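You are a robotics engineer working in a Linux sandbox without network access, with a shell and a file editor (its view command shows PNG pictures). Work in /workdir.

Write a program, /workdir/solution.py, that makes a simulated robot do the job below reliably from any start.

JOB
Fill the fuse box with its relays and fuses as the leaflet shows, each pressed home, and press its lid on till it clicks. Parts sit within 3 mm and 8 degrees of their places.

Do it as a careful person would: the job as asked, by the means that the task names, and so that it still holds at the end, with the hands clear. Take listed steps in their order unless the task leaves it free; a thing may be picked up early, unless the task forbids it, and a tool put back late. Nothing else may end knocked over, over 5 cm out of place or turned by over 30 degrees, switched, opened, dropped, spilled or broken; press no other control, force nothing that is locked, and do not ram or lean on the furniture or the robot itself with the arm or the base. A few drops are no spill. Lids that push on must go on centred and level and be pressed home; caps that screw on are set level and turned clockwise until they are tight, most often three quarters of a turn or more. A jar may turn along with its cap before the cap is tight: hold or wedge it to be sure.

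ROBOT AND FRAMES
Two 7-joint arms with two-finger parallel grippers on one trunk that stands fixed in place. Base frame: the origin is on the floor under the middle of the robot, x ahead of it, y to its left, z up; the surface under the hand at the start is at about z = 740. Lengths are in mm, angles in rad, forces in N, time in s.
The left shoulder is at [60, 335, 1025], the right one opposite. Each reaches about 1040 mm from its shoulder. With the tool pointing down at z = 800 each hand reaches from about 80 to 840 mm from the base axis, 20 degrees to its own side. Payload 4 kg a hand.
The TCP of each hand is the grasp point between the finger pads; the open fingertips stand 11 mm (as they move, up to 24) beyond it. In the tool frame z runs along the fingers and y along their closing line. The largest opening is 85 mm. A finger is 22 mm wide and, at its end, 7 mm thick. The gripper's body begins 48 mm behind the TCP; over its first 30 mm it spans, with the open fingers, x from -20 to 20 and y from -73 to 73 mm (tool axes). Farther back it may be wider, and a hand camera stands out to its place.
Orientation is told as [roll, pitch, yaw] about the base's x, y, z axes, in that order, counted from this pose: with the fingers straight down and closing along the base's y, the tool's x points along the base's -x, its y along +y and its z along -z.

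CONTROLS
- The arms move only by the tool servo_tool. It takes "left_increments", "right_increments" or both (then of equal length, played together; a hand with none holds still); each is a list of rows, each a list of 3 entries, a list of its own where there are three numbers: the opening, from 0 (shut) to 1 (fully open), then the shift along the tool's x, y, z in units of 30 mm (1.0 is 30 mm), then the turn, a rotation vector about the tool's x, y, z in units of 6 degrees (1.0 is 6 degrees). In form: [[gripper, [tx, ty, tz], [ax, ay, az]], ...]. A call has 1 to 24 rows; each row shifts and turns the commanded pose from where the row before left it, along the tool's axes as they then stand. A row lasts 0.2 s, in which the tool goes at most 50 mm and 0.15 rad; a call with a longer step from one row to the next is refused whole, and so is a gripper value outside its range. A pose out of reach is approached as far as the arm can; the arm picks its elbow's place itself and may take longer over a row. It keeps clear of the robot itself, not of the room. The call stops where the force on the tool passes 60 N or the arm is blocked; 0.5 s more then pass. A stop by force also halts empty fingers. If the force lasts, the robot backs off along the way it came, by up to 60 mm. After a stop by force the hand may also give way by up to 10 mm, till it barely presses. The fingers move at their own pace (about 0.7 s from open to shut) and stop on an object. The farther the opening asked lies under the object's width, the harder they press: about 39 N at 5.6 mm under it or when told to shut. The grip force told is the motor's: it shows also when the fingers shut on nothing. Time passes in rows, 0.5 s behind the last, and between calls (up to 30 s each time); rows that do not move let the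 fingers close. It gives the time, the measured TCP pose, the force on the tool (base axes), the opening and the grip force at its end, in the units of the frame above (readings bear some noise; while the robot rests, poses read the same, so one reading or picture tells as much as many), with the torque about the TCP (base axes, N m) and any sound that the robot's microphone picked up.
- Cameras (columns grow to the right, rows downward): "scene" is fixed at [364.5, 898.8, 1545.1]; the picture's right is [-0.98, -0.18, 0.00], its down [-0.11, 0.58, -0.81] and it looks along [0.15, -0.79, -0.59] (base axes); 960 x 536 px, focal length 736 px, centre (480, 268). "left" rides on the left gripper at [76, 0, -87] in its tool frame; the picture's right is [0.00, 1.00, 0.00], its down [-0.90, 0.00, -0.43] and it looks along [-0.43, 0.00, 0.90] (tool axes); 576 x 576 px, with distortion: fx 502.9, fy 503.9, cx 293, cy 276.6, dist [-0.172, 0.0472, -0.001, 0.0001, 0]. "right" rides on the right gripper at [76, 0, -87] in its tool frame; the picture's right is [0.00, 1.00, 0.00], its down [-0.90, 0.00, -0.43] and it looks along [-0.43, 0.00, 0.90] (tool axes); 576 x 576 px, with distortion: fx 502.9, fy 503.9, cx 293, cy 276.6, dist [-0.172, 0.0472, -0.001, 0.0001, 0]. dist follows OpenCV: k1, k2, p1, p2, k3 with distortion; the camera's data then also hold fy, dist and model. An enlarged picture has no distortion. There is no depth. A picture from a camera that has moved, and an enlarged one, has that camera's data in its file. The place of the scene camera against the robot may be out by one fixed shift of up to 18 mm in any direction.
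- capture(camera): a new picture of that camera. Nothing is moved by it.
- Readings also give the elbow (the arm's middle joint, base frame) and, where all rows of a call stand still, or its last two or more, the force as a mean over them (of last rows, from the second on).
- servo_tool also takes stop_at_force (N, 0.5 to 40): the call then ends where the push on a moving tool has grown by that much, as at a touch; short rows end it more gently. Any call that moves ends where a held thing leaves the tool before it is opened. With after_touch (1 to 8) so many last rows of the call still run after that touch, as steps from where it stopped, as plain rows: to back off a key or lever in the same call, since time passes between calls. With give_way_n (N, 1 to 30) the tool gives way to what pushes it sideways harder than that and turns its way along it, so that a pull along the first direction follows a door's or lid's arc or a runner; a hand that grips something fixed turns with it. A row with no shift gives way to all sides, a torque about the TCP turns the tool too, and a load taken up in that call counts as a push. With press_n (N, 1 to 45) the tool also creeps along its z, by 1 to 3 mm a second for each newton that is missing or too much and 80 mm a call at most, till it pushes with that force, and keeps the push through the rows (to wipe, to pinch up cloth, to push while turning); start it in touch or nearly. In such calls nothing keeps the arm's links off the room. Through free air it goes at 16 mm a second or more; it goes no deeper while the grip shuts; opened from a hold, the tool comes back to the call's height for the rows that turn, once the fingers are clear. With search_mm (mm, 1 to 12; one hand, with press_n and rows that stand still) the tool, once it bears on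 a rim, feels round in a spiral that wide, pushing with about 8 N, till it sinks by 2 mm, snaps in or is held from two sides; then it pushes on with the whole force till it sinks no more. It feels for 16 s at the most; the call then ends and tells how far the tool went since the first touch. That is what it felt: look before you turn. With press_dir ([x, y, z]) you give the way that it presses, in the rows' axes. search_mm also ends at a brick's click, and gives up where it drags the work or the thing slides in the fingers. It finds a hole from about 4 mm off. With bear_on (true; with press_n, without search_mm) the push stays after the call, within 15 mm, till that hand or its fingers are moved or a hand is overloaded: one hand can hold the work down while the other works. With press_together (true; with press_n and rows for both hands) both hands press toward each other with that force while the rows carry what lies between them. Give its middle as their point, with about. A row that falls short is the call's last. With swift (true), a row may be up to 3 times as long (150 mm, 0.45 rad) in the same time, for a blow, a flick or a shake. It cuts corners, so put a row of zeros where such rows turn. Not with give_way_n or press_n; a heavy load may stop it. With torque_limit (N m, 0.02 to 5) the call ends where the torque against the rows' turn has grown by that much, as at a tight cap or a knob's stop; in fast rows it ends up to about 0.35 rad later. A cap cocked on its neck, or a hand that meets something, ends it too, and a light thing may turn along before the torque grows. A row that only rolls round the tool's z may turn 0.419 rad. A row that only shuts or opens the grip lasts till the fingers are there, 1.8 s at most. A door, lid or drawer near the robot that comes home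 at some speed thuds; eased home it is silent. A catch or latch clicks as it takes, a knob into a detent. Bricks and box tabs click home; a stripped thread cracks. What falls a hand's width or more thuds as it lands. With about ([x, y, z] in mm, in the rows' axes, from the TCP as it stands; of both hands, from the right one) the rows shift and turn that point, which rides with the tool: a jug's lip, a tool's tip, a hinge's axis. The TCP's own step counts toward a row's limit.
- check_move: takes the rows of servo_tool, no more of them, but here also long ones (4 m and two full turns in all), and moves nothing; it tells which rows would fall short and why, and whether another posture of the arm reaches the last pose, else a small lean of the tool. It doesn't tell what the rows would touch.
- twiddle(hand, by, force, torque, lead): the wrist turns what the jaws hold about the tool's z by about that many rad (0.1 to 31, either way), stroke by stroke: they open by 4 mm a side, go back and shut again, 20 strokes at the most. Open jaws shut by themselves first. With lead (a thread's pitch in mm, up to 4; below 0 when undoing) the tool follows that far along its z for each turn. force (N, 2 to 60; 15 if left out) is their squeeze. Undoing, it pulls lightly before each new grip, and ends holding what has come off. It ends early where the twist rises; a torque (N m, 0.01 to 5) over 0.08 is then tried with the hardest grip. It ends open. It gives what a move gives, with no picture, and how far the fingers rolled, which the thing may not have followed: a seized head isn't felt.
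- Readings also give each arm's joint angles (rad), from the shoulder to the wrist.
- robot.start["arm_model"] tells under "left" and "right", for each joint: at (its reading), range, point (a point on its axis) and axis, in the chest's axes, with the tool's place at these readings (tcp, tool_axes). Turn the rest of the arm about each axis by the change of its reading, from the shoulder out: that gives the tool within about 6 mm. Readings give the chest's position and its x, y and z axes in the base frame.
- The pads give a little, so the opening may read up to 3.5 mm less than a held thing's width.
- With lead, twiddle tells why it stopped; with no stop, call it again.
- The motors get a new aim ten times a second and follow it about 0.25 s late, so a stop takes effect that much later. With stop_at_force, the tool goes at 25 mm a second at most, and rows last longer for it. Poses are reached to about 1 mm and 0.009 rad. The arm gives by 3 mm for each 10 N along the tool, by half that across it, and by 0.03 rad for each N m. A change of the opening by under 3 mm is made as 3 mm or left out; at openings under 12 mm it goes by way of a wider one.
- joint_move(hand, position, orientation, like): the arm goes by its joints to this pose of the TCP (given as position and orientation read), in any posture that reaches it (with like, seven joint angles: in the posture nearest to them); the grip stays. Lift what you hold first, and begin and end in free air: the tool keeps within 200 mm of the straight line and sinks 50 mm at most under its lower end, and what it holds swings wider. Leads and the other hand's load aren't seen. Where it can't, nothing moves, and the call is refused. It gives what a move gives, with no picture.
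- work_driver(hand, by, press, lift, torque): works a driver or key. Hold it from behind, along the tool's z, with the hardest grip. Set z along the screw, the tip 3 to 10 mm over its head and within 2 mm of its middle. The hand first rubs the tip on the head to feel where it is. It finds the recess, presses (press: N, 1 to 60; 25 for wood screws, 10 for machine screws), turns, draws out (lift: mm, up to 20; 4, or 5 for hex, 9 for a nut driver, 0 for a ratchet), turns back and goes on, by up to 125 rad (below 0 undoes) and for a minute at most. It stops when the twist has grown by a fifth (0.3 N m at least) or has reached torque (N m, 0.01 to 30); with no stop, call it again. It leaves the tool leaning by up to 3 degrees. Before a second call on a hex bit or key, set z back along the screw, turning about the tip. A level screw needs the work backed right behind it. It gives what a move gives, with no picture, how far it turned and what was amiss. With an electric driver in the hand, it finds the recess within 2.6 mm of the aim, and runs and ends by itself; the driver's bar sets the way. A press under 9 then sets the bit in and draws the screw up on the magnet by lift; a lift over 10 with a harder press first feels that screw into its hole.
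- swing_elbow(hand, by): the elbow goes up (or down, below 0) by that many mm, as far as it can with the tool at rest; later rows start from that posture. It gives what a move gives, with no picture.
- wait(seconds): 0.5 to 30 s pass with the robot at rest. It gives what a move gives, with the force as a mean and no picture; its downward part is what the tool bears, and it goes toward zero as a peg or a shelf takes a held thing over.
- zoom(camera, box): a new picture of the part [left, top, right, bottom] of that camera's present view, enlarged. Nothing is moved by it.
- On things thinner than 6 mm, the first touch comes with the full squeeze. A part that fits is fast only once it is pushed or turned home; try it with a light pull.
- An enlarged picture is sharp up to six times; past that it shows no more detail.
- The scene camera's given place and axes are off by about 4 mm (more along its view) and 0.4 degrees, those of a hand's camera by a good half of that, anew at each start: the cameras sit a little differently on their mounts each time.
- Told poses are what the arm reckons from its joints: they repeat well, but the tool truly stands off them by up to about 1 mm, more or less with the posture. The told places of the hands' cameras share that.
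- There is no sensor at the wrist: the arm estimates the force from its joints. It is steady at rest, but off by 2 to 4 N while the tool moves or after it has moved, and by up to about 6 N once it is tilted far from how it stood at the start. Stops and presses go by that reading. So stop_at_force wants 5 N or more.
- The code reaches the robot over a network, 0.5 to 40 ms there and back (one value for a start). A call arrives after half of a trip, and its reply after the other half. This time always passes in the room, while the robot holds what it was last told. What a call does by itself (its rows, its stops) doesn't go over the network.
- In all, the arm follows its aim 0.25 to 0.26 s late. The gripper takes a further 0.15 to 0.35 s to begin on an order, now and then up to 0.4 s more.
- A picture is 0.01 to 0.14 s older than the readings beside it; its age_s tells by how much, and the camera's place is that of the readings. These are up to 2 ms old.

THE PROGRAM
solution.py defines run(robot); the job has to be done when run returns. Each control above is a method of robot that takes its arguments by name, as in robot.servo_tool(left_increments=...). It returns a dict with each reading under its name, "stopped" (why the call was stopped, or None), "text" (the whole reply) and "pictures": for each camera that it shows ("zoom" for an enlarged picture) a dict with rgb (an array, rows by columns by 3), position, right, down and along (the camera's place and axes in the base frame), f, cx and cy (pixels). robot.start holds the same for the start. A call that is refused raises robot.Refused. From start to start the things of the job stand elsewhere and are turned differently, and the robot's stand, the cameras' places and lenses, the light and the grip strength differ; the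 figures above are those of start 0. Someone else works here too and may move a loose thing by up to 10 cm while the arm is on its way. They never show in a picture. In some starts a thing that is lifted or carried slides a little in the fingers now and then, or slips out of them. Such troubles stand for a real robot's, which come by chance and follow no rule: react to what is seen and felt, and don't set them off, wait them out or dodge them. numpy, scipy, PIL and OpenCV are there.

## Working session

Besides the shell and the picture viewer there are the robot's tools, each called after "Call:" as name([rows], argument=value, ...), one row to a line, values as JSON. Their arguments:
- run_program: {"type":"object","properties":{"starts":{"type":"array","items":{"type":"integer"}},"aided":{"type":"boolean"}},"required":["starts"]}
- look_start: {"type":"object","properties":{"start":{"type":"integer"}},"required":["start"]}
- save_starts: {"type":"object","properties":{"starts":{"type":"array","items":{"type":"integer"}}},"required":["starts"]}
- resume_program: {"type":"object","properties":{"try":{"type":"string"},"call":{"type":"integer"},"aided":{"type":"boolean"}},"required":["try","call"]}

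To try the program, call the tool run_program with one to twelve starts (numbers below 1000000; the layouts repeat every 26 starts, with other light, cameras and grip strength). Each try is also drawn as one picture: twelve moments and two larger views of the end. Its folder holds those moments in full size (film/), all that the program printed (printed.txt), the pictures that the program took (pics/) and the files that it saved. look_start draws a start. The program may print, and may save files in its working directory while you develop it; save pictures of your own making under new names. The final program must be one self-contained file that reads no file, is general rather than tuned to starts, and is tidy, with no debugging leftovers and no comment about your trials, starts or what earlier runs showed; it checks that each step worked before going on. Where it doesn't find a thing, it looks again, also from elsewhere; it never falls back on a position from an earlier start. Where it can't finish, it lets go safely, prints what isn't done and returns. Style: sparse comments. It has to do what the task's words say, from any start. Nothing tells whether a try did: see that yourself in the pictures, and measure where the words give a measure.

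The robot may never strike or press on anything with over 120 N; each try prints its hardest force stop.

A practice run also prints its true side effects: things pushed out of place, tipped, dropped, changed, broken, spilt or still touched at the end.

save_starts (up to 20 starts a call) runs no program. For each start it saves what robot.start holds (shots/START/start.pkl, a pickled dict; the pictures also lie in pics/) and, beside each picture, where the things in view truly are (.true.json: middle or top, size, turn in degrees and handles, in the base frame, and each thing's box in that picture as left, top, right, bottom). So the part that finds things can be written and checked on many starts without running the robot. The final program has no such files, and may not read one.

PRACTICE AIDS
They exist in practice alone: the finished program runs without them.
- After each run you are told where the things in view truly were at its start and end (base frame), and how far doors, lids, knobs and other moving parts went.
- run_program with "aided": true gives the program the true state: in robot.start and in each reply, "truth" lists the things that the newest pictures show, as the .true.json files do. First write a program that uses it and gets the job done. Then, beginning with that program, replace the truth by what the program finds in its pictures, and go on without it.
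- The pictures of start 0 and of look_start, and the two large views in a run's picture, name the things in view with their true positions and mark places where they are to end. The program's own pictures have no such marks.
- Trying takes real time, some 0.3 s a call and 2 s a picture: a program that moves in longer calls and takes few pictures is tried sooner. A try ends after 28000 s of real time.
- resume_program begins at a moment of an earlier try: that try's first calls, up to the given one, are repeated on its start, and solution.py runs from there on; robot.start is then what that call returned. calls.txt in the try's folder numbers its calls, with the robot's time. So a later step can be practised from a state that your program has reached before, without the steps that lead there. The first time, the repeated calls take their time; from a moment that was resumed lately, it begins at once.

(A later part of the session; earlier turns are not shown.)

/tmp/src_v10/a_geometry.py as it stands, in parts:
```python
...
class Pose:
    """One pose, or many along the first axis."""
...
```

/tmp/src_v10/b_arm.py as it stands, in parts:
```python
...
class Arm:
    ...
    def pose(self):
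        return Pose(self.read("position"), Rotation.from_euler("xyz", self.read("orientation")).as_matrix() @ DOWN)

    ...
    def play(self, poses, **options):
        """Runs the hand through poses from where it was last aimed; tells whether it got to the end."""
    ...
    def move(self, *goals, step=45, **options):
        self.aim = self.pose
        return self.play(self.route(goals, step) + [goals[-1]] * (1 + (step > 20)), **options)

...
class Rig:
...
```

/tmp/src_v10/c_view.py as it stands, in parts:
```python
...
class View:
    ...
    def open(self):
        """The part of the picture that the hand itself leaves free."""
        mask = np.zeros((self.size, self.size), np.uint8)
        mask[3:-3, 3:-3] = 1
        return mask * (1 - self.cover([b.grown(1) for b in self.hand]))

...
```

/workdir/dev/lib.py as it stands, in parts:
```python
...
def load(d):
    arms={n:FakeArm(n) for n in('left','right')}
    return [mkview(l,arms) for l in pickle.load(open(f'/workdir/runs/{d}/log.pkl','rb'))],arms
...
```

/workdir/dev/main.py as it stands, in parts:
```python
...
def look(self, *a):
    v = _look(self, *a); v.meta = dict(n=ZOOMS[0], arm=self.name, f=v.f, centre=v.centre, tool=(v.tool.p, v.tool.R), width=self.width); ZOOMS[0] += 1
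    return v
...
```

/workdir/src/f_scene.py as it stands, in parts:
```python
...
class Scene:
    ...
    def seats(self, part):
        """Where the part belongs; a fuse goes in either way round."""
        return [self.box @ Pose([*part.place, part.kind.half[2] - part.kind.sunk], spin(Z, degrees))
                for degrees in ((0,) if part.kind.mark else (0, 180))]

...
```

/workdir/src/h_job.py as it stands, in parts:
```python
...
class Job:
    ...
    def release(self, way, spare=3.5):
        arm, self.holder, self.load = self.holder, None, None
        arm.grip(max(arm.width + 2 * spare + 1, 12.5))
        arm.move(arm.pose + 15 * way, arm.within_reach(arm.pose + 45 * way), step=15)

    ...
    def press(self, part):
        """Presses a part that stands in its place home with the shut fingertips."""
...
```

View /workdir/runs/051_start214/film.png

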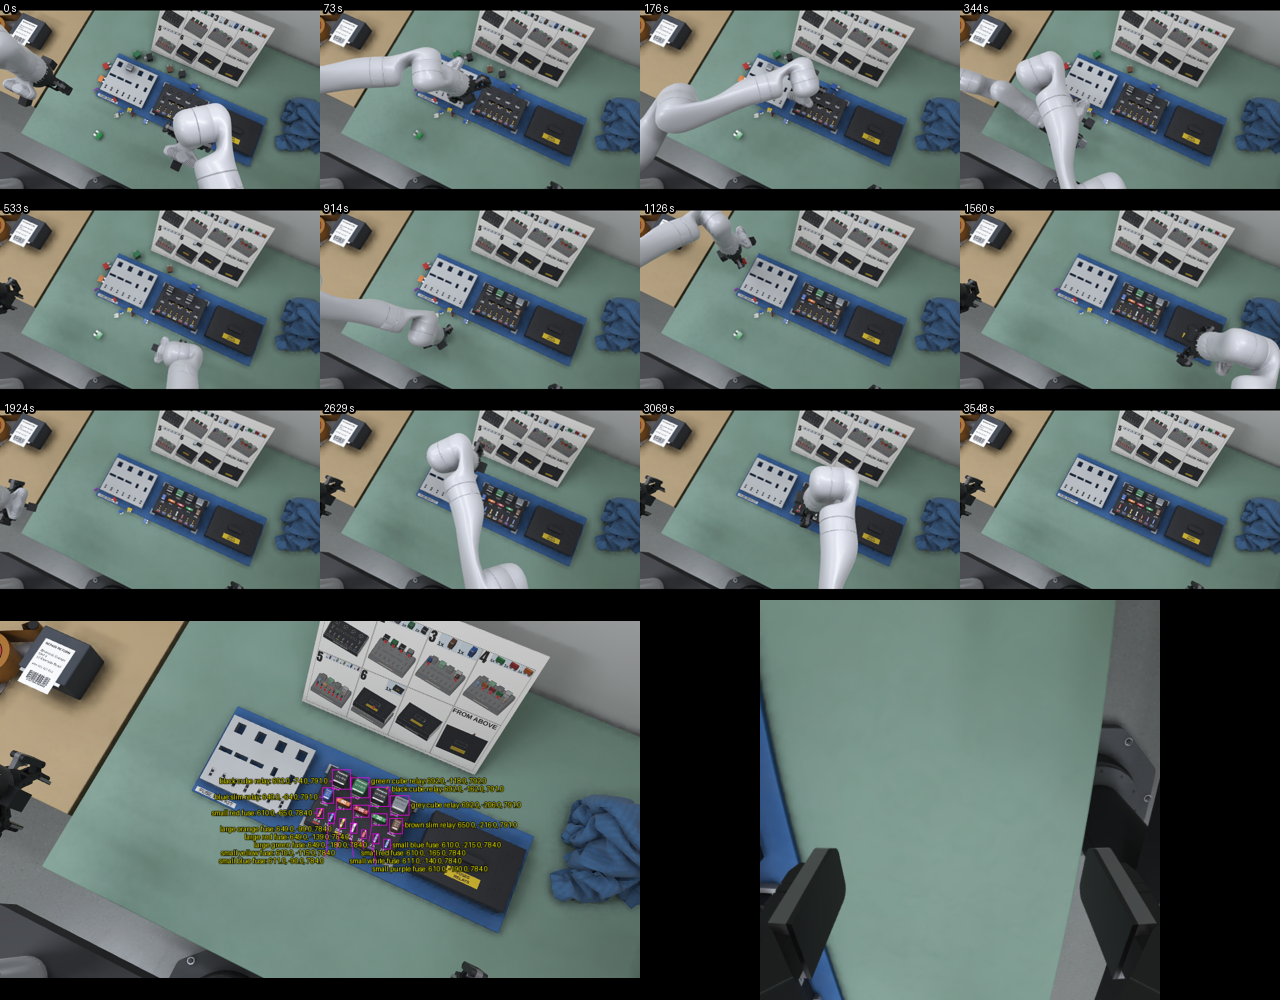

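```bash
cd /workdir; ls runs/051_start214/pics | head -8; ls runs/051_start214/pics | tail -4; cat dev/dbg.py dev/main.py; cat dev/mk.sh; awk '{print $1,$2,$4}' runs/051_start214/calls.txt | awk '{c=($3=="zoom")?"z":($3=="servo_tool")?".":"e"; if (c=="z" && p!="z") printf "[%d@%ds]", $1,$2; else printf "%s", c; p=c} END {print ""}' | cut -c1-6000
```

```text
000_left.json
000_left.png
000_right.json
000_right.png
000_scene.json
000_scene.png
007_zoom.json
007_zoom.png
996_zoom.json
996_zoom.png
998_zoom.json
998_zoom.png


import pickle, time, sys
np.set_printoptions(precision=2, suppress=True, linewidth=220, legacy='1.25')
OUT = None
def DEBUG(*a):
    print(*a, file=OUT or sys.stdout, flush=True)
SNAPS, CROPS, JOB = [], [], None
EDGES = [(i, j) for i in range(8) for j in range(i) if bin(i ^ j).count('1') == 1]
def dbg_crop(v, c, r, size, blocks, cols):
    px = v.project(c); k = size / (2 * r * v.scale(c)); off = (px + .5) * k - size / 2
    src = cv2.GaussianBlur(v.rgb, (0, 0), 0.4 / k) if k < .7 else v.rgb
    im = cv2.warpAffine(src, np.array([[k, 0, k * .5 - .5 - off[0]], [0, k, k * .5 - .5 - off[1]]]), (size, size))
    im = ((im / 255) ** 0.8 * 255).astype(np.uint8)
    for b, col in zip(blocks, cols):
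        q = (v.project(b.corners()) + .5) * k - .5 - off
        for i, j in EDGES: cv2.line(im, tuple((q[i] * 16).astype(int)), tuple((q[j] * 16).astype(int)), col, 1, cv2.LINE_AA, 4)
    return im
def SHOW(tag, readings, part, guess, pose, match, lead):
    R = min((pose.R @ t for t in part.kind.likenesses), key=lambda R: degrees_between(R, guess.R))
    ref = JOB.holder.pose.R if JOB and JOB.holder else np.eye(3)
    DEBUG(f"   #{len(SNAPS)} {tag} shift", (pose.p - guess.p) @ ref, "turn", np.degrees(turn_of(R @ guess.R.T)) @ ref, "flip", int(degrees_between(R, pose.R)), f"match {match:.2f} lead {lead:.3f}")
    pk = lambda P: P and (P.p, P.R)
    sc = JOB.scene
    SNAPS.append(dict(tag=tag, part=(sc.parts + [sc.lid]).index(part), guess=pk(guess), pose=pk(pose), lead=part.lead, kit=pk(sc.kit), box=pk(sc.box), leaflet=pk(sc.leaflet),
        poses=[pk(p.pose) for p in sc.parts + [sc.lid]], holder=JOB.holder and (JOB.holder.name, pk(JOB.holder.pose), JOB.holder.width),
        arms={a.name: (a.mount_error, a.cast) for a in JOB.arms}, views=[r.view.meta for r in readings]))
    for r in readings:
        blocks = part.blocks(pose)[:1] + ([slab(*part.kind.mark, part.kind.half[2]).at(pose)] if part.kind.mark else [part.blocks(pose)[1]])
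        im = dbg_crop(r.view, pose.p, part.kind.radius * 1.15 + part.kind.pin_length * .6, 200, blocks, [(255, 0, 255), (0, 255, 255)])
        cv2.putText(im, f"{len(SNAPS)-1} {tag} {match:.2f}", (2, 12), 0, .45, (255, 255, 0), 1); CROPS.append(im)
def dbg_save():
    pickle.dump(SNAPS, open('snaps.pkl', 'wb'))
    for n in range(0, len(CROPS), 48):
        ims = CROPS[n:n + 48]; ims = ims + [ims[0] * 0] * (-len(ims) % 8)
        cv2.imwrite(f'crops{n // 48}.jpg', np.vstack([np.hstack(ims[i:i + 8]) for i in range(0, len(ims), 8)])[..., ::-1], [1, 92])


import resource, fcntl, ctypes, functools
cv2.setNumThreads(1)
_look, _init, _run, _call, ZOOMS, CALLS = Arm.look, Job.__init__, run, Rig.call, [0], []
CAP = 3300
class Over(BaseException): pass
def heavy(f):
    @functools.wraps(f)
    def g(*a, **k):
        try: locks = [open(f'/tmp/heavy{i}.lock', 'w') for i in range(2)]
        except OSError: return f(*a, **k)
        for l in locks:
            try: fcntl.flock(l, fcntl.LOCK_EX | fcntl.LOCK_NB); break
            except OSError: pass
        else: fcntl.flock(locks[int(time.time() * 1e6) % 2], fcntl.LOCK_EX)
        try: return f(*a, **k)
        finally:
            try: ctypes.CDLL(None).malloc_trim(0)
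            except Exception: pass
            for l in locks: l.close()
    return g
#Scene.explore = heavy(Scene.explore)
def look(self, *a):
    v = _look(self, *a); v.meta = dict(n=ZOOMS[0], arm=self.name, f=v.f, centre=v.centre, tool=(v.tool.p, v.tool.R), width=self.width); ZOOMS[0] += 1
    return v
Arm.look = look
def call(self, control, **k):
    st = _call(self, control, **k)
    CALLS.append(pickle.dumps(dict(n=len(CALLS) + 1 + ZOOMS[0], control=control, k=k, st={a: b for a, b in st.items() if a not in ('pictures', 'text', 'truth')}, aim={a.name: (a.aim.p, a.aim.R) for a in (self.left, self.right)})))
    if st.get('heard') and str(st['heard']) != 'snap': DEBUG('    heard', st['heard'], st['time'])
    if st['time'] > CAP: raise Over
    return st
Rig.call = call
def init(self, robot):
    global JOB; _init(self, robot); JOB = self
Job.__init__ = init
def run(robot):
    global OUT; OUT = open('debug.txt', 'w')
    import traceback
    try: _run(robot)
    except Over: print('OVER TIME', [str(p) for p in JOB.scene.parts + [JOB.scene.lid] if not p.seated])
    except Exception: DEBUG(traceback.format_exc()); print('CRASH')
    DEBUG('END', JOB.rig.state['time'], 'cpu', time.process_time(), 'rss', resource.getrusage(resource.RUSAGE_SELF).ru_maxrss // 1000)
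    dbg_save(); pickle.dump([pickle.loads(c) for c in CALLS], open('calls.pkl', 'wb'))
cd /workdir; cat src/*.py dev/dbg.py dev/main.py > solution.py; python -c "import ast;ast.parse(open('solution.py').read())"; python -m pyflakes solution.py 2>/dev/null | head
.e..[5@12s].[7@15s].[9@17s].[11@19s].[13@22s].[15@24s]e.[18@30s].[20@33s].[22@35s].[24@37s].[26@40s]...[30@52s].[32@53s].[34@56s]..[37@63s].[39@65s].[41@67s].[43@69s].[45@72s].e.[49@81s].e..[54@127s].[56@129s].........e.[68@157s].[70@159s].........[80@175s]z........[90@193s].[92@196s]..........[103@219s]..[106@230s].......e.e...[120@259s]z..........[132@283s].[134@286s]........e..e.[148@318s].[150@320s]..........e.[163@343s].[165@345s]........e....[179@375s]..[182@384s].[184@388s].[186@392s].[188@394s]e.[191@400s].[193@403s].e...e.[201@426s].[203@428s]........e.[214@448s].[216@450s].......e.e...e.[232@484s].e.[236@496s].[238@499s].[240@503s].[242@505s]e.[245@512s].[247@514s].e.[251@520s].[253@523s]........[262@537s]z.........[273@557s]..[276@568s]............[289@602s].[291@604s]e..........[303@621s].[305@623s]..........[316@642s].e.[320@654s].[322@657s].[324@661s].[326@663s].[328@667s].[330@670s].e..[335@687s].e.[339@693s].......e..[350@716s].[352@718s]..........[363@738s]z.........[374@762s].[376@764s]..........[387@790s]...[391@801s]...........[403@827s].[405@829s].........[415@846s]z.........[426@865s].[428@867s]..............[443@902s]e.[446@906s].........[456@924s].e.[460@930s]..........[471@950s]z........e..[484@979s].[486@981s].........e..[499@1004s].[501@1006s].[503@1010s].[505@1014s]..[508@1022s].[510@1025s].[512@1027s]e.[515@1034s].[517@1036s]..........[528@1060s].[530@1061s]..........[541@1085s]z.........[552@1110s]e.[555@1115s].........[565@1136s].[567@1138s].......e..[578@1158s]z........e.e.[592@1188s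].[594@1190s].........[604@1208s].[606@1210s]........e...[619@1239s]z.......e..e.[633@1285s].[635@1287s].........[645@1306s].[647@1308s].......e.e..[660@1333s]z........[670@1365s].[672@1367s]........e..[684@1391s].[686@1393s].........e..[699@1414s]e.[702@1418s]..[705@1425s].[707@1426s]........e..e.[721@1457s]z.........e........e.[743@1512s].[745@1515s].[747@1518s]..[750@1527s].[752@1531s].[754@1535s].[756@1537s].[758@1541s].[760@1543s].[762@1548s].e.[766@1559s].[768@1563s].[770@1567s].[772@1569s].[774@1572s].[776@1575s].[778@1580s]..[781@1589s].[783@1593s].[785@1597s].[787@1599s].[789@1602s].[791@1605s].[793@1610s]..[796@1616s].[798@1619s].[800@1622s].[802@1624s].[804@1628s]..[807@1635s].[809@1639s].[811@1642s].[813@1648s]e.[816@1654s].[818@1658s]e.[821@1663s].[823@1666s]..[826@1675s].[828@1679s].[830@1683s].[832@1685s]e.[835@1690s].e.[839@1702s].[841@1705s].[843@1709s]e.[846@1713s].e..e..[854@1737s].[856@1739s].[858@1743s].[860@1747s]..[863@1755s]...e.[869@1773s].e.[873@1781s].[875@1784s].[877@1787s].[879@1789s].e...[885@1808s].[887@1811s].[889@1814s].[891@1817s].[893@1819s].e.[897@1828s].[899@1832s]e.[902@1837s]e.[905@1842s]....[910@1858s]e.[913@1863s].[915@1867s].e.[919@1877s]e.[922@1881s].[924@1884s].[926@1888s]e.[929@1893s].e.[933@1903s].[935@1905s].[937@1908s].[939@1911s].[941@1914s]e.[944@1918s]..[947@1925s].[949@1929s].[951@1933s].e.e.[957@1946s]e.e.[962@1962s].[964@1965s]........e..[976@1988s].[978@1991s]........e..[990@2013s]z........e.[1002@2048s].[1004@2050s]...........[1016@2077s].e..e.[1023@2092s].......e...[1035@2115s]z......e.e.[1047@2151s]e.[1050@2156s]e.........[1061@2178s].[1063@2182s]........e..[1075@2204s]z........e.[1087@2243s].[1089@2245s].............[1103@2271s]e.[1106@2276s].........e.[1118@2302s]..e.[1123@2315s]..........[1134@2335s]z.........[1145@2371s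]e.[1148@2376s]........e.....[1163@2405s].[1165@2407s]..........[1176@2429s]...[1180@2441s]...........[1192@2465s]z......e...[1204@2493s].[1206@2495s].[1208@2499s].[1210@2503s]..[1213@2511s]...e.[1219@2533s]..[1222@2542s].[1224@2545s].[1226@2549s].[1228@2551s].[1230@2556s].[1232@2558s].e...[1238@2580s].[1240@2583s].[1242@2587s].[1244@2590s]..[1247@2598s]...e.[1253@2618s]..[1256@2624s].[1258@2629s].[1260@2632s]e...[1265@2648s].[1267@2651s].[1269@2654s].[1271@2656s].[1273@2658s]..e..[1279@2676s]..[1282@2685s].[1284@2688s].[1286@2692s].[1288@2694s]...e..[1295@2714s].[1297@2718s].[1299@2722s].e.[1303@2732s]....[1308@2749s]..[1311@2758s].[1313@2762s].[1315@2766s].[1317@2768s].[1319@2771s].[1321@2773s].[1323@2778s]..[1326@2785s].[1328@2788s].[1330@2791s].[1332@2793s]...e.[1338@2810s].[1340@2813s].[1342@2817s]e.[1345@2822s].e.[1349@2832s].e..[1354@2843s]e.[1357@2850s].[1359@2854s]e.[1362@2860s]...e.[1368@2878s].[1370@2881s].[1372@2884s].[1374@2887s]e.[1377@2891s]..[1380@2898s].[1382@2902s].[1384@2906s].e.e.[1390@2919s]e....[1396@2937s]..e.[1401@2948s].[1403@2952s].[1405@2956s]e.[1408@2960s].[1410@2963s].e.[1414@2971s].[1416@2974s].[1418@2977s].[1420@2979s].e.[1424@2990s].e.[1428@2997s]e.[1431@3002s]e.[1434@3007s]....[1439@3023s].[1441@3025s].[1443@3029s].[1445@3033s]..[1448@3041s]....[1453@3060s]..[1456@3069s].[1458@3072s].[1460@3076s].[1462@3078s].[1464@3083s].[1466@3085s].e...[1472@3109s].[1474@3112s].[1476@3116s].[1478@3120s]..[1481@3128s].e.e..[1488@3150s]e..[1492@3159s].[1494@3164s].[1496@3167s]e..e..[1503@3186s].[1505@3188s].[1507@3191s].[1509@3194s].[1511@3196s]..e..[1517@3213s]..[1520@3222s].[1522@3226s].[1524@3230s].[1526@3232s]....[1531@3249s]e.[1534@3254s].[1536@3258s].e.[1540@3268s]....[1545@3285s]..[1548@3294s].[1550@3298s].[1552@3302s].[1554@3304s].[1556@3308s].[1558@3310s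].[1560@3315s]..[1563@3321s].[1565@3324s].[1567@3327s].[1569@3329s]....[1574@3345s].[1576@3347s].[1578@3351s]e.[1581@3357s].e.[1585@3366s].e..[1590@3378s]e.[1593@3385s].[1595@3388s]e.[1598@3394s]...e.[1604@3412s].[1606@3415s].[1608@3418s].[1610@3421s]e.[1613@3425s]..[1616@3433s].[1618@3437s].[1620@3441s].e.e.[1626@3454s]e....[1632@3472s]..[1635@3481s].[1637@3485s].[1639@3489s]e.[1642@3492s].[1644@3495s].e.[1648@3504s].[1650@3506s].[1652@3509s].[1654@3511s].e.[1658@3523s].e.[1662@3529s]e.[1665@3535s]e.[1668@3540s]..
```

```bash
cd /workdir; sed -n 705,747p runs/051_start214/calls.txt; ls runs/051_start214/pics | sort -n | awk -F_ '$1>=700 && $1<=760' | grep png | tr '\n' ' '
```

```text
705 1425.3 s zoom
706 1426.9 s servo_tool
707 1426.9 s zoom
708 1429.9 s servo_tool
709 1430.6 s servo_tool
710 1432.2 s servo_tool
711 1433.5 s servo_tool
712 1434.8 s servo_tool
713 1436.4 s servo_tool
714 1438.0 s servo_tool
715 1441.6 s servo_tool
716 1444.9 s swing_elbow
717 1447.8 s servo_tool
718 1450.5 s servo_tool
719 1454.0 s swing_elbow
720 1456.9 s servo_tool
721 1457.0 s zoom
722 1457.0 s zoom
723 1458.5 s servo_tool
724 1459.8 s servo_tool
725 1462.5 s servo_tool
726 1479.6 s servo_tool
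727 1481.3 s servo_tool
728 1483.7 s servo_tool
729 1484.4 s servo_tool
730 1486.3 s servo_tool
731 1488.1 s servo_tool
732 1491.3 s swing_elbow
733 1493.0 s servo_tool
734 1493.8 s servo_tool
735 1495.3 s servo_tool
736 1498.2 s servo_tool
737 1500.7 s servo_tool
738 1501.4 s servo_tool
739 1502.8 s servo_tool
740 1508.0 s servo_tool
741 1510.1 s swing_elbow
742 1512.8 s servo_tool
743 1512.9 s zoom
744 1515.1 s servo_tool
745 1515.1 s zoom
746 1518.9 s servo_tool
747 1518.9 s zoom
701_zoom.png 703_zoom.png 717_zoom.png 718_zoom.png 727_zoom.png 729_zoom.png 741_zoom.png 743_zoom.png 757_zoom.png 760_zoom.png 
```

```bash
cd /workdir; cat src/f_scene.py
```

```text
# ---------------------------------------------------------------- the scene

TABLE_X, TABLE_Y = (-370, 330), (-560, 540)
LID_EDGES = outline([LID.mark], LID.half[2], 2)
TABLE = block((-900, 900), (-900, 900), (TABLE_LEVEL - 200, TABLE_LEVEL))
WALLS = [block((-900, 900), (-900, -640), (-200, 900)), block((340, 900), (-900, 900), (-200, 900))]
LEAFLET = block((0, 30), (-210, 210), (0, 297))


def slab(x, y, dx, dy, level):
    return block((x - dx / 2, x + dx / 2), (y - dy / 2, y + dy / 2), (level - 0.5, level))


class Relief:
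    """The height of the kit on a grid in its frame, with all that stands up widened by a margin."""
    STEP, LOW, HIGH = 0.5, np.array([-120, -370]), np.array([130, 370])

    def __init__(self, kit, shapes, margin):
        self.kit = kit
        height = np.full(((self.HIGH - self.LOW) / self.STEP).astype(int), TABLE_LEVEL, np.float32)
        for shape in shapes:
            corners = shape.corners()
            (i0, j0), (i1, j1) = ((corners[[0, -1], :2] - self.LOW) / self.STEP + 0.5).astype(int)
            height[i0:i1, j0:j1] = corners[-1, 2]
        disc = cv2.getStructuringElement(cv2.MORPH_ELLIPSE, (2 * round(abs(margin) / self.STEP) + 1,) * 2)
        self.height = (cv2.dilate if margin > 0 else cv2.erode)(height, disc)

    def clearance(self, points):
        local = (points - self.kit.p) @ self.kit.R
        i, j = np.moveaxis(((local[..., :2] - self.LOW) / self.STEP).astype(int), -1, 0)
        return local[..., 2] - self.height.ravel()[np.ravel_multi_index((i, j), self.height.shape, mode="clip")]


class Scene:
    def __init__(self, kit):
        self.kit, self.box = kit, kit
        self.leaflet, self.lid = None, Part(LID, "black")
        self.parts = [Part(kind, colour, (x, y)) for step in STEPS for kind, colour, x, y in step]
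        self.rng, self.mirages = np.random.default_rng(0), []
        ground = ([BOARD, *FITTINGS, *FUSE_BOX[::-1], HOLDER] + [slab(*pocket, BOARD_LEVEL) for pocket in POCKETS]
                  + [slab(*pocket, HOLDER_LEVEL - 9.5) for pocket in SMALL_POCKETS])
        self.floor, self.core, self.reach = Relief(kit, [BOARD], -1.5), Relief(kit, ground, -1.5), Relief(kit, ground, 4)

    def seats(self, part):
        """Where the part belongs; a fuse goes in either way round."""
        return [self.box @ Pose([*part.place, part.kind.half[2] - part.kind.sunk], spin(Z, degrees))
                for degrees in ((0,) if part.kind.mark else (0, 180))]

    def follow(self, box):
        """Takes a new measurement of the box; where the board has slid, all that stands on it goes along."""
        if np.linalg.norm(box.p - self.kit.p) > 4:
            slide, board = box @ self.kit.inverse(), BOARD.at(self.kit).grown([0, 0, 60])
            for part in self.parts + [self.lid]:
                if part.pose and board.distance(part.pose.p) < 0:
                    part.pose = slide @ part.pose
            self.kit = self.floor.kit = self.core.kit = self.reach.kit = box
        self.box = box

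    def scenery(self, without=None):
        fixed = [(block(TABLE_X, TABLE_Y, (TABLE_LEVEL - 1, TABLE_LEVEL)), "table"), (BOARD, "board"),
                 (BOARD_LABEL, "plain"), (HOLDER, "shade"),
                 (slab(*HOLDER.pose.p[:2], *2 * HOLDER.half[:2], HOLDER_LEVEL + 0.05), "holder")]
        fixed += [(slab(*pocket, HOLDER_LEVEL + 0.1), "pocket") for pocket in POCKETS]
        fixed += [(slab(*pocket, HOLDER_LEVEL + 0.1), "shade") for pocket in SMALL_POCKETS]
        fixed += [(shape, "plain") for shape in FITTINGS]
        shapes = [(shape.at(self.kit), paint) for shape, paint in fixed]
        shapes += [(shape.at(self.box), "plain" if without is self.lid else "black") for shape in FUSE_BOX]
        if self.leaflet:
            shapes.append((LEAFLET.at(self.leaflet), "any"))
        if self.lid.pose and without is not self.lid:
            shapes += [(shape, "black") for shape in self.lid.blocks()]
            shapes.append((slab(*LID.mark, LID.half[2] + 0.1).at(self.lid.pose), "yellow"))
        return shapes

    def read(self, views, without=None, hand=()):
        return [Reading(view, self.scenery(without) + [(shape, "shade") for shape in hand]) for view in views]

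    def others(self, part):
        """The things that may be taken for the part in a picture; none is as large as the lid."""
        others = [] if part is self.lid else [other for other in self.parts + [self.lid] if other.pose and other is not part]
        shapes = [b.grown(2 if other is self.lid else 0.4) for other in others for b in other.blocks()]
        return shapes + [LEAFLET.at(self.leaflet).grown(5)] if self.leaflet else shapes

    def room(self, tools, shapes, margin=0.0, without=None):
        """How far a hand stays from everything at these poses, with the things widened by a margin."""
        fixed = [b.grown([margin, margin, 0]) for b in [TABLE, BOARD, HOLDER] + FUSE_BOX + FITTINGS + WALLS]
        room = gap(fixed, shapes, self.kit.inverse() @ tools)
        if self.leaflet:
            room = np.minimum(room, gap([LEAFLET.grown(10 + margin)], shapes, self.leaflet.inverse() @ tools))
        for part in self.parts + [self.lid]:
            if part.pose and part is not without:
                near = np.linalg.norm(tools.p - part.pose.p, axis=1) < 170 + part.kind.radius
                if near.any():
                    blocks = [b.grown([margin, margin, 0] if part.seated else margin) for b in part.kind.blocks]
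                    room[near] = np.minimum(room[near], gap(blocks, shapes, part.pose.inverse() @ tools[near]))
        return room

    def explore(self, views):
        self.balance(self.read(views[::3]))
        self.find_leaflet(self.read(views))
        for guess, _ in self.candidates(views, self.lid):
            showing = [view for view in views if view.shows(guess.p[None])[0]]
            pose, self.lid.match, _ = self.settle(self.read(showing, self.lid), self.lid, guess)
            self.lid.pose = pose if self.lid.match > 0.35 else None
        self.locate(self.read(views))

    def balance(self, readings):
        """Sets each camera's colour cast by the table."""
        for arm in {reading.view.arm for reading in readings}:
            table = np.vstack([reading.table for reading in readings if reading.view.arm is arm]) + 0.01
            arm.cast = arm.cast * (np.median(table / table[:, 1:2], 0) / PAINTS["table"][0]).astype(np.float32)

    def find_leaflet(self, readings):
        x, y = np.arange(100, 340, 2), np.arange(-440, 440, 2)
        points = self.kit(np.stack(np.meshgrid(x, y, TABLE_LEVEL + 1, indexing="ij"), -1)[:, :, 0])
        paper = self.votes(readings, points, lambda r: r.favour("holder"))
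        foot = np.zeros((21, 231), np.float32)
        foot[:10], foot[10:, :10], foot[10:, -10:], foot[10:15, 10:-10] = -1, -1, -1, 2
        found = []
        for degrees in range(-20, 21):
            warp = cv2.getRotationMatrix2D((len(y) / 2, len(x) / 2), -degrees, 1)
            turned = cv2.warpAffine(paper.clip(0), warp, paper.shape[::-1])
            _, likeness, _, (j, i) = cv2.minMaxLoc(cv2.matchTemplate(turned, foot, cv2.TM_CCORR))
            j, i = cv2.invertAffineTransform(warp) @ [j + 115, i + 9.5, 1]
            found.append((likeness, self.kit @ Pose([x[0] + 2 * i, y[0] + 2 * j, TABLE_LEVEL], spin(Z, degrees) @ spin(Y, 30))))
        self.leaflet = max(found, key=lambda f: f[0])[1]

    @staticmethod
    def votes(readings, points, image, sights=None):
        total, count = np.full(points.shape[:-1], -0.2, np.float32), np.ones(points.shape[:-1], np.float32)
        for reading, (seen, pixels) in zip(readings, sights or Scene.sights(readings, points)):
            total[seen] += image(reading).ravel()[pixels]
            count += seen
        return total / count

    @staticmethod
    def sights(readings, points):
        """For each picture, which of the points it shows and the numbers of their pixels."""
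        def sight_of(reading, points):
            view = reading.view
            pixels = np.ravel_multi_index(np.round(view.project(points).T[::-1]).astype(int), view.open.shape, mode="clip").T
            seen = view.open.ravel()[pixels] * reading.depth.ravel()[pixels] > np.linalg.norm(points - view.camera.p, axis=-1) - 4
            return seen, np.int32(pixels[seen])
        rows = (zip(*[sight_of(reading, row) for row in points]) for reading in readings)
        return [(np.array(seen), np.concatenate(pixels)) for seen, pixels in rows]

    def likely_places(self, readings, points, sights, part):
        """The spots where most pictures show a patch of the part's size and colour."""
        others, middle = self.others(part), (points[0, 0, 0] + points[-1, -1, -1]) / 2

        def patches(reading):
            blur = 0.2 * part.kind.radius * reading.view.scale(middle)
            favour = np.minimum(reading.favour(part.colour), 1 - reading.view.cover(others))
            return cv2.GaussianBlur(favour, (0, 0), np.clip(blur, 1, 25))

        votes = self.votes(readings, points, patches, sights)
        flat = votes.max(-1)
        peaks = np.argwhere((flat == ndimage.maximum_filter(flat, 2 * int(part.kind.radius / 5) + 1)) & (flat > -0.25))
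        return [points[ij][votes[ij].argmax()] for ij in sorted(map(tuple, peaks), key=lambda ij: -flat[ij])]

    def grid(self, x, y):
        levels = [-41.5, -37, -33, -28, -23, -17.5, -12, -6, 3, 12]
        x, y = np.arange(max(x[0], TABLE_X[0] + 50), x[1], 3), np.arange(*y, 3)
        return np.float32(self.kit(np.stack(np.meshgrid(x, y, levels, indexing="ij"), -1)))

    def vacant(self, part, pose):
        return all(shape.distance(pose.p) > 1 for shape in self.others(part) + self.mirages)

    def dismiss(self, part):
        """What no hand could get hold of may only look like the part, which is then to be sought elsewhere."""
        self.mirages.append(part.blocks()[0].grown(8))
        part.lost = True

    def locate(self, readings):
        """Seeks all the parts, the bigger and the clearer ones first."""
        points, fits = self.grid((-290, 240), (-440, 480)), []
        sights = self.sights(readings, points)
        for kind, (extra, least) in itertools.product((CUBE, SLIM, LARGE, SMALL), ((1, 0.42), (7, 0.17))):
            wanted = [part for part in self.parts if part.kind is kind and not part.pose]
            for colour, part in {part.colour: part for part in wanted}.items():
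                twins = [other for other in wanted if other.colour == colour]
                for place in self.likely_places(readings, points, sights, part)[:len(twins) + extra]:
                    fits.append((*self.fit(readings, part, place), twins))
            for pose, match, twins in sorted(fits, key=lambda fit: -fit[1]):
                part = next((part for part in twins if not part.pose), None)
                if part and match > least and self.vacant(part, pose):
                    part.pose, part.match = pose, match
        DEBUG("found", [(str(p), p.pose and p.pose.p.round().tolist(), round(float(p.match), 2)) for p in self.parts + [self.lid]])

    def candidates(self, views, part, place=None, reach=135):
        """The poses that a part may have about a place, with their matches, the best first."""
        if len(views) < 2:
            return []
        readings = self.read(views, part)
        if part is self.lid:
            spots = [self.dark_patch(readings)] + ([] if place is None else [np.r_[place[:2], z] for z in (770, 810)])
        else:
            points = self.grid(*(self.kit.inverse()(place)[:2, None] + [-reach, reach]))
            spots = self.likely_places(readings, points, self.sights(readings, points), part)
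        fits = sorted((self.fit(readings, part, spot) for spot in spots[:5]), key=lambda fit: -fit[1])
        DEBUG("    candidates", [(p and p.p.round().tolist(), round(float(m), 2)) for p, m in fits])
        return [(pose, match) for pose, match in fits if match > 0.1 and self.vacant(part, pose)][:2]

    def dark_patch(self, readings):
        """Where the pictures show most black beside the fuse box."""
        x, y = np.arange(-290, 280, 4), np.arange(-560, 520, 4)
        points = self.kit(np.stack(np.meshgrid(x, y, BOARD_LEVEL + 2 * LID.half[2], indexing="ij"), -1)[:, :, 0])
        others = self.others(self.lid) + [b.at(self.kit).grown(3) for b in FUSE_BOX]
        dark = self.votes(readings, points, lambda r: r.favour("black") * (1 - r.view.cover(others)))
        return points[np.unravel_index(cv2.blur(dark, (30, 30)).argmax(), dark.shape)] - Z * LID.half[2]

    def unrest(self, kind, p, R):
        """A cost for poses that sink into the ground, float over it or stand askew."""
        points = p[:, None] + kind.hull @ R.transpose(0, 2, 1)
        gaps, floor = self.core.clearance(points), self.floor.clearance(points[:, 27:]).min(1)
        askew = np.degrees(np.arccos(np.abs(R[:, 2]).max(1).clip(0, 1)))
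        return (0.04 * np.clip(-gaps[:, :27].min(1) - 1, 0, 4) + 0.003 * np.clip(-gaps[:, 27:].min(1) - 1, 0, 4)
                + 0.03 * np.clip(-floor - 1, 0, 4) + 0.02 * np.clip(self.reach.clearance(points).min(1) - 1.5, 0, 4)
                + 0.004 * np.clip(gaps.min(1) - 1, 0, 4) + 0.025 * askew / (askew + 8))

    def fit(self, readings, part, place):
        """The part's pose near a place, however it lies, and how well the pictures bear it out."""
        kind, rng = part.kind, self.rng
        evidence = Evidence(readings, part, place, 24 / kind.radius ** 0.9, self.others(part))
        if evidence.count < min(3, len(readings)):
            return None, 0
        penalty = partial(self.unrest, kind)
        flat = spin(Z, rng.uniform(0, 360, 500)) @ Rotation.create_group("O").as_matrix()[rng.integers(24, size=500)]
        R = np.vstack([flat, Rotation.random(700, rng).as_matrix()])
        p = place + rng.normal(0, 0.1 * kind.radius, (len(R), 3))
        size = kind.radius / 12
        coarse = ((40, 1.5), (30, 1.3), (20, 1), (14, 0.8), (8, 0.6), (5, 0.5), (3, 0.4))
        fine = ((16, 0.6), (12, 0.5), (6, 0.4), (4, 0.3), (2, 0.2), (1, 0.15))
        p, R = evolve(partial(evidence.score, trim=False, penalty=penalty), p, R,
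                      [(keep, size * s, 0.13 * s) for keep, s in coarse], rng)
        R = np.vstack([r @ kind.likenesses for r in R[:2]])
        p = np.repeat(p[:2], len(kind.likenesses), 0)
        p, R = evolve(partial(evidence.score, trim=True, penalty=penalty), p, R,
                      [(keep, size * s, 0.1 * s) for keep, s in fine], rng)
        pose = Pose(p[0], R[0])
        return pose, evidence.match(pose) - 2 * penalty(p[:1], R[:1])[0]

    def refine(self, readings, part, guess, penalty, loose=1.0, turns=None, drops=(0,), freedom=1):
        """Sharpens a pose by close pictures. Gives the pose, the match and the lead over other ways round."""
        kind = part.kind
        turns = kind.likenesses if turns is None else turns

        def alike(R, other):
            return (angle(R[..., 2], other[:, 2]) < 40) & ((angle(R[..., 0], other[:, 0]) < 40) | (not kind.mark))

        def cost(p, R):
            return penalty(p, R) + min(part.lead, 0.06) * ~alike(R, guess.R)

        p, R = np.repeat(guess.p - np.outer(drops, Z), len(turns), 0), np.tile(guess.R @ turns, (len(drops), 1, 1))
        size = np.sqrt(kind.radius / 12)
        for sharpness, schedule in ((24, [(32, 1.2 * loose), (24, 0.8 * loose), (16, 0.6), (12, 0.5)]),
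                                    (52, [(12, 0.4), (8, 0.3), (8, 0.2), (8, 0.12), (8, 0.08)])):
            evidence = Evidence(readings, part, p[0], sharpness / kind.radius ** 0.8, self.others(part))
            if not evidence.count:
                return guess, 0, 0
            score = partial(evidence.score, trim=True, penalty=cost, bar=0.4)
            p, R = evolve(score, p, R, [(keep, size * s, 0.1 * s / size) for keep, s in schedule], self.rng, freedom)
        marks, pose = score(p, R), Pose(p[0], R[0])
        return pose, evidence.match(pose), marks[0] - np.max(marks[~alike(R, pose.R)], initial=marks[0] - 0.1)

    def settle(self, readings, part, guess):
        """Likewise for a lying part, which is taken to lie flat unless the pictures speak against it."""
        penalty = partial(self.unrest, part.kind)
        pose, match, lead = self.refine(readings, part, guess, penalty, drops=(0, 3))
        R = levelling(pose.R) @ pose.R
        flat = Pose(pose.p - Z * (self.core.clearance(pose.p) + (part.kind.hull @ R[2]).min()), R)
        flat, flat_match, _ = self.refine(readings, part, flat, penalty, 1, np.eye(3)[None], freedom=[1, 1, 0.15, 0, 0, 1])
        costs = penalty(np.array([pose.p, flat.p]), np.array([pose.R, flat.R]))
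        DEBUG("      free", round(match, 2), "flat", round(flat_match, 2), costs, "askew", degrees_between(R, pose.R).round(), "dz", round(pose.p[2] - flat.p[2], 1))
        return (flat, flat_match, lead) if flat_match - 2 * costs[1] + 0.1 > match - 2 * costs[0] else (pose, match, lead)
```

```bash
cd /workdir; cmp solution.py /tmp/final_v1.py; cat > solution.py <<'E'
def run(robot):
    print({k: v for k, v in robot.start.items() if k not in ('pictures', 'text', 'truth', 'arm_model') and 'joint' not in k and 'chest' not in k and 'elbow' not in k})
E
```

```text
(no output)
```

Call:
resume_program(try="051_start214", call=728)

```text
start 214: the program ran to its end; ended at 1484 s after 0 calls; force stops 0; side effects: fb box is still touched; fb small1 is still touched; picture: runs/052_start214/film.png
truly, at the start (base frame, mm): black cube relay middle [798.0, 80.0, 754.0], turned -148.0 degrees; green cube relay middle [792.0, 137.0, 754.0], turned -152.0 degrees; black cube relay middle [794.0, -86.0, 754.0], turned 37.0 degrees; grey cube relay middle [713.0, 128.0, 772.0], turned -90.0 degrees; blue slim relay middle [759.0, -164.0, 756.0], turned -4.0 degrees; brown slim relay middle [795.0, -27.0, 748.0], turned 39.0 degrees; large orange fuse middle [621.0, 222.0, 747.0], turned -179.0 degrees; large red fuse middle [689.0, 234.0, 744.0], turned -126.0 degrees; large green fuse middle [399.0, 123.0, 744.0], turned -11.0 degrees; small red fuse middle [535.0, 30.0, 753.0], turned 112.0 degrees; small blue fuse middle [526.0, 80.0, 743.0], turned -133.0 degrees; small yellow fuse middle [548.0, 50.0, 751.0], turned 24.0 degrees; small white fuse middle [504.0, 92.0, 743.0], turned 126.0 degrees; small red fuse middle [560.0, 130.0,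 751.0], turned 143.0 degrees; small purple fuse middle [567.0, 222.0, 746.0], turned 60.0 degrees; small blue fuse middle [535.0, -32.0, 743.0], turned -82.0 degrees
truly, at the end (base frame, mm): black cube relay middle [692.0, -162.0, 791.0], turned -90.0 degrees; green cube relay middle [692.0, -118.0, 792.0], turned -91.0 degrees; black cube relay middle [693.0, -74.0, 791.0], turned -90.0 degrees; grey cube relay middle [692.0, -206.0, 791.0], turned -90.0 degrees; blue slim relay middle [650.0, -64.0, 791.0], turned -90.0 degrees; brown slim relay middle [649.0, -216.0, 791.0], turned -90.0 degrees; large orange fuse middle [650.0, -99.0, 784.0], turned -90.0 degrees; large red fuse middle [649.0, -139.0, 784.0], turned 90.0 degrees; large green fuse middle [649.0, -180.0, 784.0], turned -90.0 degrees; small red fuse middle [613.0, -165.0, 785.0], turned 90.0 degrees; small blue fuse middle [526.0, 80.0, 743.0], turned -133.0 degrees; small yellow fuse middle [548.0, 51.0, 751.0], turned 24.0 degrees; small white fuse middle [611.0, -140.0, 784.0], turned 90.0 degrees; small red fuse middle [560.0, 130.0, 751.0], turned 146.0 degrees; small purple fuse middle [567.0, 223.0, 746.0], turned 60.0 degrees; small blue fuse middle [535.0, -32.0, 743.0], turned -82.0 degrees
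{'stopped': None, 'time': 1483.7, 'left_position': [377.7, 399.8, 932.0], 'left_orientation': [0.004, 0.002, -1.571], 'left_ft_force': [-0.4, 0.0, -0.8], 'left_torque': [0.19, -0.16, -0.01], 'left_width': 12.7, 'left_grip_force': 0.0, 'right_position': [594.3, -165.6, 809.9], 'right_orientation': [-0.005, 0.457, 3.136], 'right_ft_force': [-25.8, -1.2, 40.1], 'right_torque': [0.01, 0.11, -0.1], 'right_width': 5.3, 'right_grip_force': 36.9}
```

```bash
cd /workdir; cat src/d_box.py | head -70; sed -n 1,90p src/e_parts.py; ls shots | tr '\n' ' '
```

```text
# ---------------------------------------------------------------- the kit

# Kit frame: the middle of the fuse box's top, x to the rear. Rectangles are given by middle and size.
BOX_TOP, HOLDER_LEVEL, BOARD_LEVEL, TABLE_LEVEL = 784.0, -19.0, -36.0, -44.0
MARKS = ([(-60.5, y, 3.5, 14) for y in range(-75, 76, 25)] + [(-13, y, 1.8, 12) for y in (-76, 76)]
         + [(27.5, y, 1.8, 22) for y in (-66, -22, 22, 66)])
POCKETS = ([(64.3, y, 24, 20) for y in (168, 218, 268, 318)] + [(6.25, y, 10, 30) for y in (248, 286, 324)]
           + [(6.25, y, 20, 10.5) for y in (166, 206)])
SMALL_POCKETS = [(-51.7, y, 20, 6) for y in range(160, 329, 28)]
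BOARD = block((-104, 115), (-352.5, 352.5), (TABLE_LEVEL, BOARD_LEVEL))
BOARD_LABEL = block((-101.5, -89.5), (241, 346), (BOARD_LEVEL - 1, BOARD_LEVEL + 0.1))
HOLDER = block((-74, 88.5), (145, 345), (BOARD_LEVEL, HOLDER_LEVEL))
FUSE_BOX = [block((-65, 65), (-95, 95), (-10, 0)), block((-69, 69), (-99, 99), (BOARD_LEVEL, -10))]
FITTINGS = ([block((53 * i, 76 * i), (84 * j, 107 * j), (BOARD_LEVEL, -28)) for i in (-1, 1) for j in (-1, 1)]
            + [block((69, 82), (-38, -24), (-27, -13))])


def outline(rectangles, level=0.0, pitch=1.5, bright=1):
    """Points on the edges of flat rectangles, with the way along each edge and the way to its bright side."""
    rows = []
    for x, y, dx, dy in rectangles:
        for inward, along, depth, length in ((X, Y, dx, dy), (Y, X, dy, dx)):
            count = int((length - 1.5) / pitch) + 1
            for side, s in itertools.product((-1, 1), (np.arange(count) - (count - 1) / 2) * pitch):
                rows.append([[x, y, level] + along * s - side * inward * depth / 2, along, side * bright * inward])
    return np.array(rows).transpose(1, 0, 2)


MARK_EDGES = outline(MARKS)
HOLDER_EDGES = np.hstack([outline(POCKETS, HOLDER_LEVEL, 4, -1),
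                          outline([(*HOLDER.pose.p[:2], *2 * HOLDER.half[:2])], HOLDER_LEVEL, 6)])


def flatten(view, pose, x, y):
    """The picture laid out on the xy plane of a pose, and where it is in sight."""
    points = pose(np.stack(np.meshgrid(x, y, 0, indexing="ij"), -1)[:, :, 0])
    pixels = view.project(points)
    return sample(view.rgb, pixels).astype(np.float32), sample(view.open, pixels) > 0


def mark_pattern(x, y):
    pattern = np.zeros((len(x), len(y)), np.float32)
    for mx, my, dx, dy in MARKS:
        pattern += np.outer(np.clip(dx / 2 + 0.5 - np.abs(x - mx), 0, 1), np.clip(dy / 2 + 0.5 - np.abs(y - my), 0, 1))
    return cv2.GaussianBlur(pattern, (0, 0), 1)


def match_box(view, guess, reach, turns=(0,), depths=(0,)):
    """Slides the pattern of marks over the picture: gives the likeness and the pose."""
    pattern = mark_pattern(np.arange(-64, 65), np.arange(-92, 93))
    found = []
    for degrees, depth in itertools.product(turns, depths):
        pose = Pose(guess.p + depth * unit(guess.p - view.camera.p), guess.R @ spin(Z, degrees))
        image, seen = flatten(view, pose, np.arange(-64 - reach, 65 + reach), np.arange(-92 - reach, 93 + reach))
        light = image.max(-1)
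        light = np.where(seen, light, np.percentile(light, 25)).astype(np.float32)
        light = cv2.morphologyEx(light, cv2.MORPH_OPEN, np.ones((1, 9)))
        _, likeness, _, (j, i) = cv2.minMaxLoc(cv2.matchTemplate(light, pattern, cv2.TM_CCOEFF_NORMED))
        found.append((likeness, pose @ Pose([i - reach, j - reach, 0])))
    return max(found, key=lambda f: f[0])


def sight(view, pose, edges, reach, screens=()):
    """The points of these edges that show clearly, and the planes (camera frame) in which they are seen."""
    points, along, bright = edges[:, view.shows(pose(edges[0]), screens)]
    if len(points) < 12:
        return np.zeros((0, 3)), np.zeros((0, 3))
    pixels, way, contrast = view.edges(pose(points), along @ pose.R.T, reach, bright @ pose.R.T)


# ---------------------------------------------------------------- the parts

@dataclass(eq=False)
class Kind:
    """A part's frame lies in the middle of its body and is turned like the kit's once it is seated."""
    name: str
    half: np.ndarray
    pin_length: float = 0.0
    pins: tuple = ()
    sunk: float = 0.0
    mark: tuple = ()
    trim: str = "metal"

    @cached_property
    def blocks(self):
        ends = np.array([np.array([x, y, 0]) + side * way * width / 2 for x, y, way, width in self.pins for side in (-1, 1)])
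        body = Block(Pose([0, 0, 0]), self.half)
        if not self.pins:
            return [body, LID_HANDLE]
        low, high = ends.min(0) - 0.4, ends.max(0) + 0.4
        return [body, block((low[0], high[0]), (low[1], high[1]), (-self.half[2] - self.pin_length, -self.half[2]))]

    @cached_property
    def skin(self):
        """Points all over the body and the pins."""
        grid = np.stack(np.meshgrid(*[np.linspace(-1, 1, int(20 * h / self.radius) + 3) for h in self.half]), -1).reshape(-1, 3)
        pins = [np.array([x, y, -self.half[2] - t * self.pin_length]) + way * s * width
                for x, y, way, width in self.pins for t in (0.3, 0.6, 1) for s in (-0.45, 0, 0.45)]
        return np.vstack([grid[np.abs(grid).max(1) == 1] * self.half] + pins)

    @cached_property
    def hull(self):
        """27 points of the body, then the corners of the pins or the handle."""
        return np.vstack([np.array(list(itertools.product((-1, 0, 1), repeat=3))) * self.half, self.blocks[-1].corners()])

    @cached_property
    def likenesses(self):
        """The turns that leave the body looking much the same."""
        turns = Rotation.create_group("O").as_matrix().round()
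        return turns[np.abs(np.abs(turns) @ self.half - self.half).max(1) < 1.6]

    @property
    def radius(self):
        return np.linalg.norm(self.half)


CUBE = Kind("cube relay", np.array([14, 14, 12.5]), 11, ((8, 0, Y, 6.3), (0, 8.4, X, 6.3), (0, -8.4, X, 6.3), (-8, 0, X, 6.3)),
            mark=(-11.2, 0, 2.7, 23))
SLIM = Kind("slim relay", np.array([11.5, 7.5, 12.5]), 11,
            ((7.15, 4.15, X, 4.8), (7.15, -4.15, X, 4.8), (1.2, 0, Y, 6.3), (-6.5, 0, X, 6.3)), mark=(-8.7, 0, 2.7, 10.4))
LARGE = Kind("large fuse", np.array([4.5, 14.5, 10.8]), 12.7, ((0, 8.1, Y, 8), (0, -8.1, Y, 8)), sunk=4.6)
SMALL = Kind("small fuse", np.array([9.55, 2.55, 6.15]), 6.5, ((4.7, 0, X, 5.2), (-4.7, 0, X, 5.2)), sunk=2.9)
LID = Kind("lid", np.array([68.5, 98.5, 20.5]), sunk=10, mark=(-37.5, 0, 20, 70.5), trim="yellow")
LID_HANDLE = block((-9, 9), (-28, 28), (20.5, 34.5))

# The leaflet's steps: kind, colour and place on the fuse box.
STEPS = [[(CUBE, colour, 43.2, y) for colour, y in zip(("black", "dark green", "black", "grey"), (66, 22, -22, -66))],
         [(SLIM, "blue", 0.2, 76), (SLIM, "brown", 0.2, -76)],
         [(LARGE, "orange", 0.2, 40), (LARGE, "red", 0.2, 0), (LARGE, "green", 0.2, -40)],
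         [(SMALL, colour, -38.8, y) for colour, y in
          zip(("red", "blue", "yellow", "white", "red", "purple", "blue"), range(75, -76, -25))]]


@dataclass(eq=False)
class Part:
    kind: Kind
    colour: str
    place: tuple = (0, 0)
    pose: Pose = None
    match: float = 0.0
    lead: float = 0.0
    lost: bool = False
    felt: bool = False
    seated: bool = False

    def blocks(self, pose=None):
        return [b.at(pose or self.pose) for b in self.kind.blocks]

    def __str__(self):
        return f"{self.colour} {self.kind.name}"


# ---------------------------------------------------------------- colours

# Colour (the table's green is 1), the usual spread of its shading, the share in deep shade and the share in glare.
PAINTS = {"black": ((0.34, 0.34, 0.35), 0.25, 0.4, 0.05), "grey": ((0.95, 0.97, 1.0), 0.13, 0.5, 0.05),
          "dark green": ((0.31, 0.71, 0.47), 0.15, 0.5, 0.2), "green": ((0.31, 1.04, 0.5), 0.15, 0.4, 0.3),
          "blue": ((0.35, 0.67, 1.22), 0.15, 0.4, 0.3), "brown": ((0.77, 0.52, 0.37), 0.15, 0.4, 0.2),
0 1 10 11 12 13 14 15 16 17 18 19 2 20 21 22 23 24 25 3 4 5 6 7 70 8 9 
```

Call:
save_starts(starts=[214])

```text
shots/214: start.pkl, pics/000_scene.true.json, pics/000_right.true.json, pics/000_left.true.json
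```

```bash
cd /workdir; python - <<'E'
import pickle
s=pickle.load(open('shots/214/start.pkl','rb'))
open('/tmp/model214.py','w').write("MODEL="+repr(s['arm_model'])+"\n")
print(str(s['arm_model'])[:200])
E
cat > /tmp/h1.py <<'E'

def _run(robot):
    robot.start.setdefault('arm_model', MODEL)
    job = Job(robot)
    old = Rig.call
    def loud(self, control, **k):
        st = old(self, control, **k)
        print(control, {a: b for a, b in k.items() if 'incr' not in a}, st['time'], st['right_position'], st['right_ft_force'], st['right_width'], 'heard', st.get('heard'), str(st['stopped'])[:60])
        return st
    Rig.call = loud
    job.scene = scene = Scene(Pose([649.3, -140.0, 784]))
    for p in scene.parts[:9] + [scene.parts[12]]:
        p.pose, p.seated = scene.seats(p)[0], True
    arm, part = job.rig.right, scene.parts[13]
    arm.opening = 0
    arm.play([arm.pose])
    job.holder = arm
    job.release(Z, 2.5)
    part.pose = scene.seats(part)[0]
    def tr():
        r = robot.capture(camera='right')
        print([t for t in r.get('truth', []) if 'small' in str(t)][:8])
        arm.look(part.pose.p, 25)
    tr()
    try: job.press(part)
    except Trouble as t: print(t)
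    tr()
    arm.opening = 85
    arm.move(arm.pose + Z * 40)
    tr()
E
cat src/*.py /tmp/model214.py dev/dbg.py dev/main.py /tmp/h1.py > solution.py
```

```text
{'left': {'at': [-0.15882, 0.36076, -0.48607, 1.55195, 0.17366, 1.27112, 2.79008], 'range': [[-3.05433, 3.05433], [-2.19911, 2.19911], [-3.05433, 3.05433], [0.03491, 2.53073], [-3.05433, 3.05433], [-2
```

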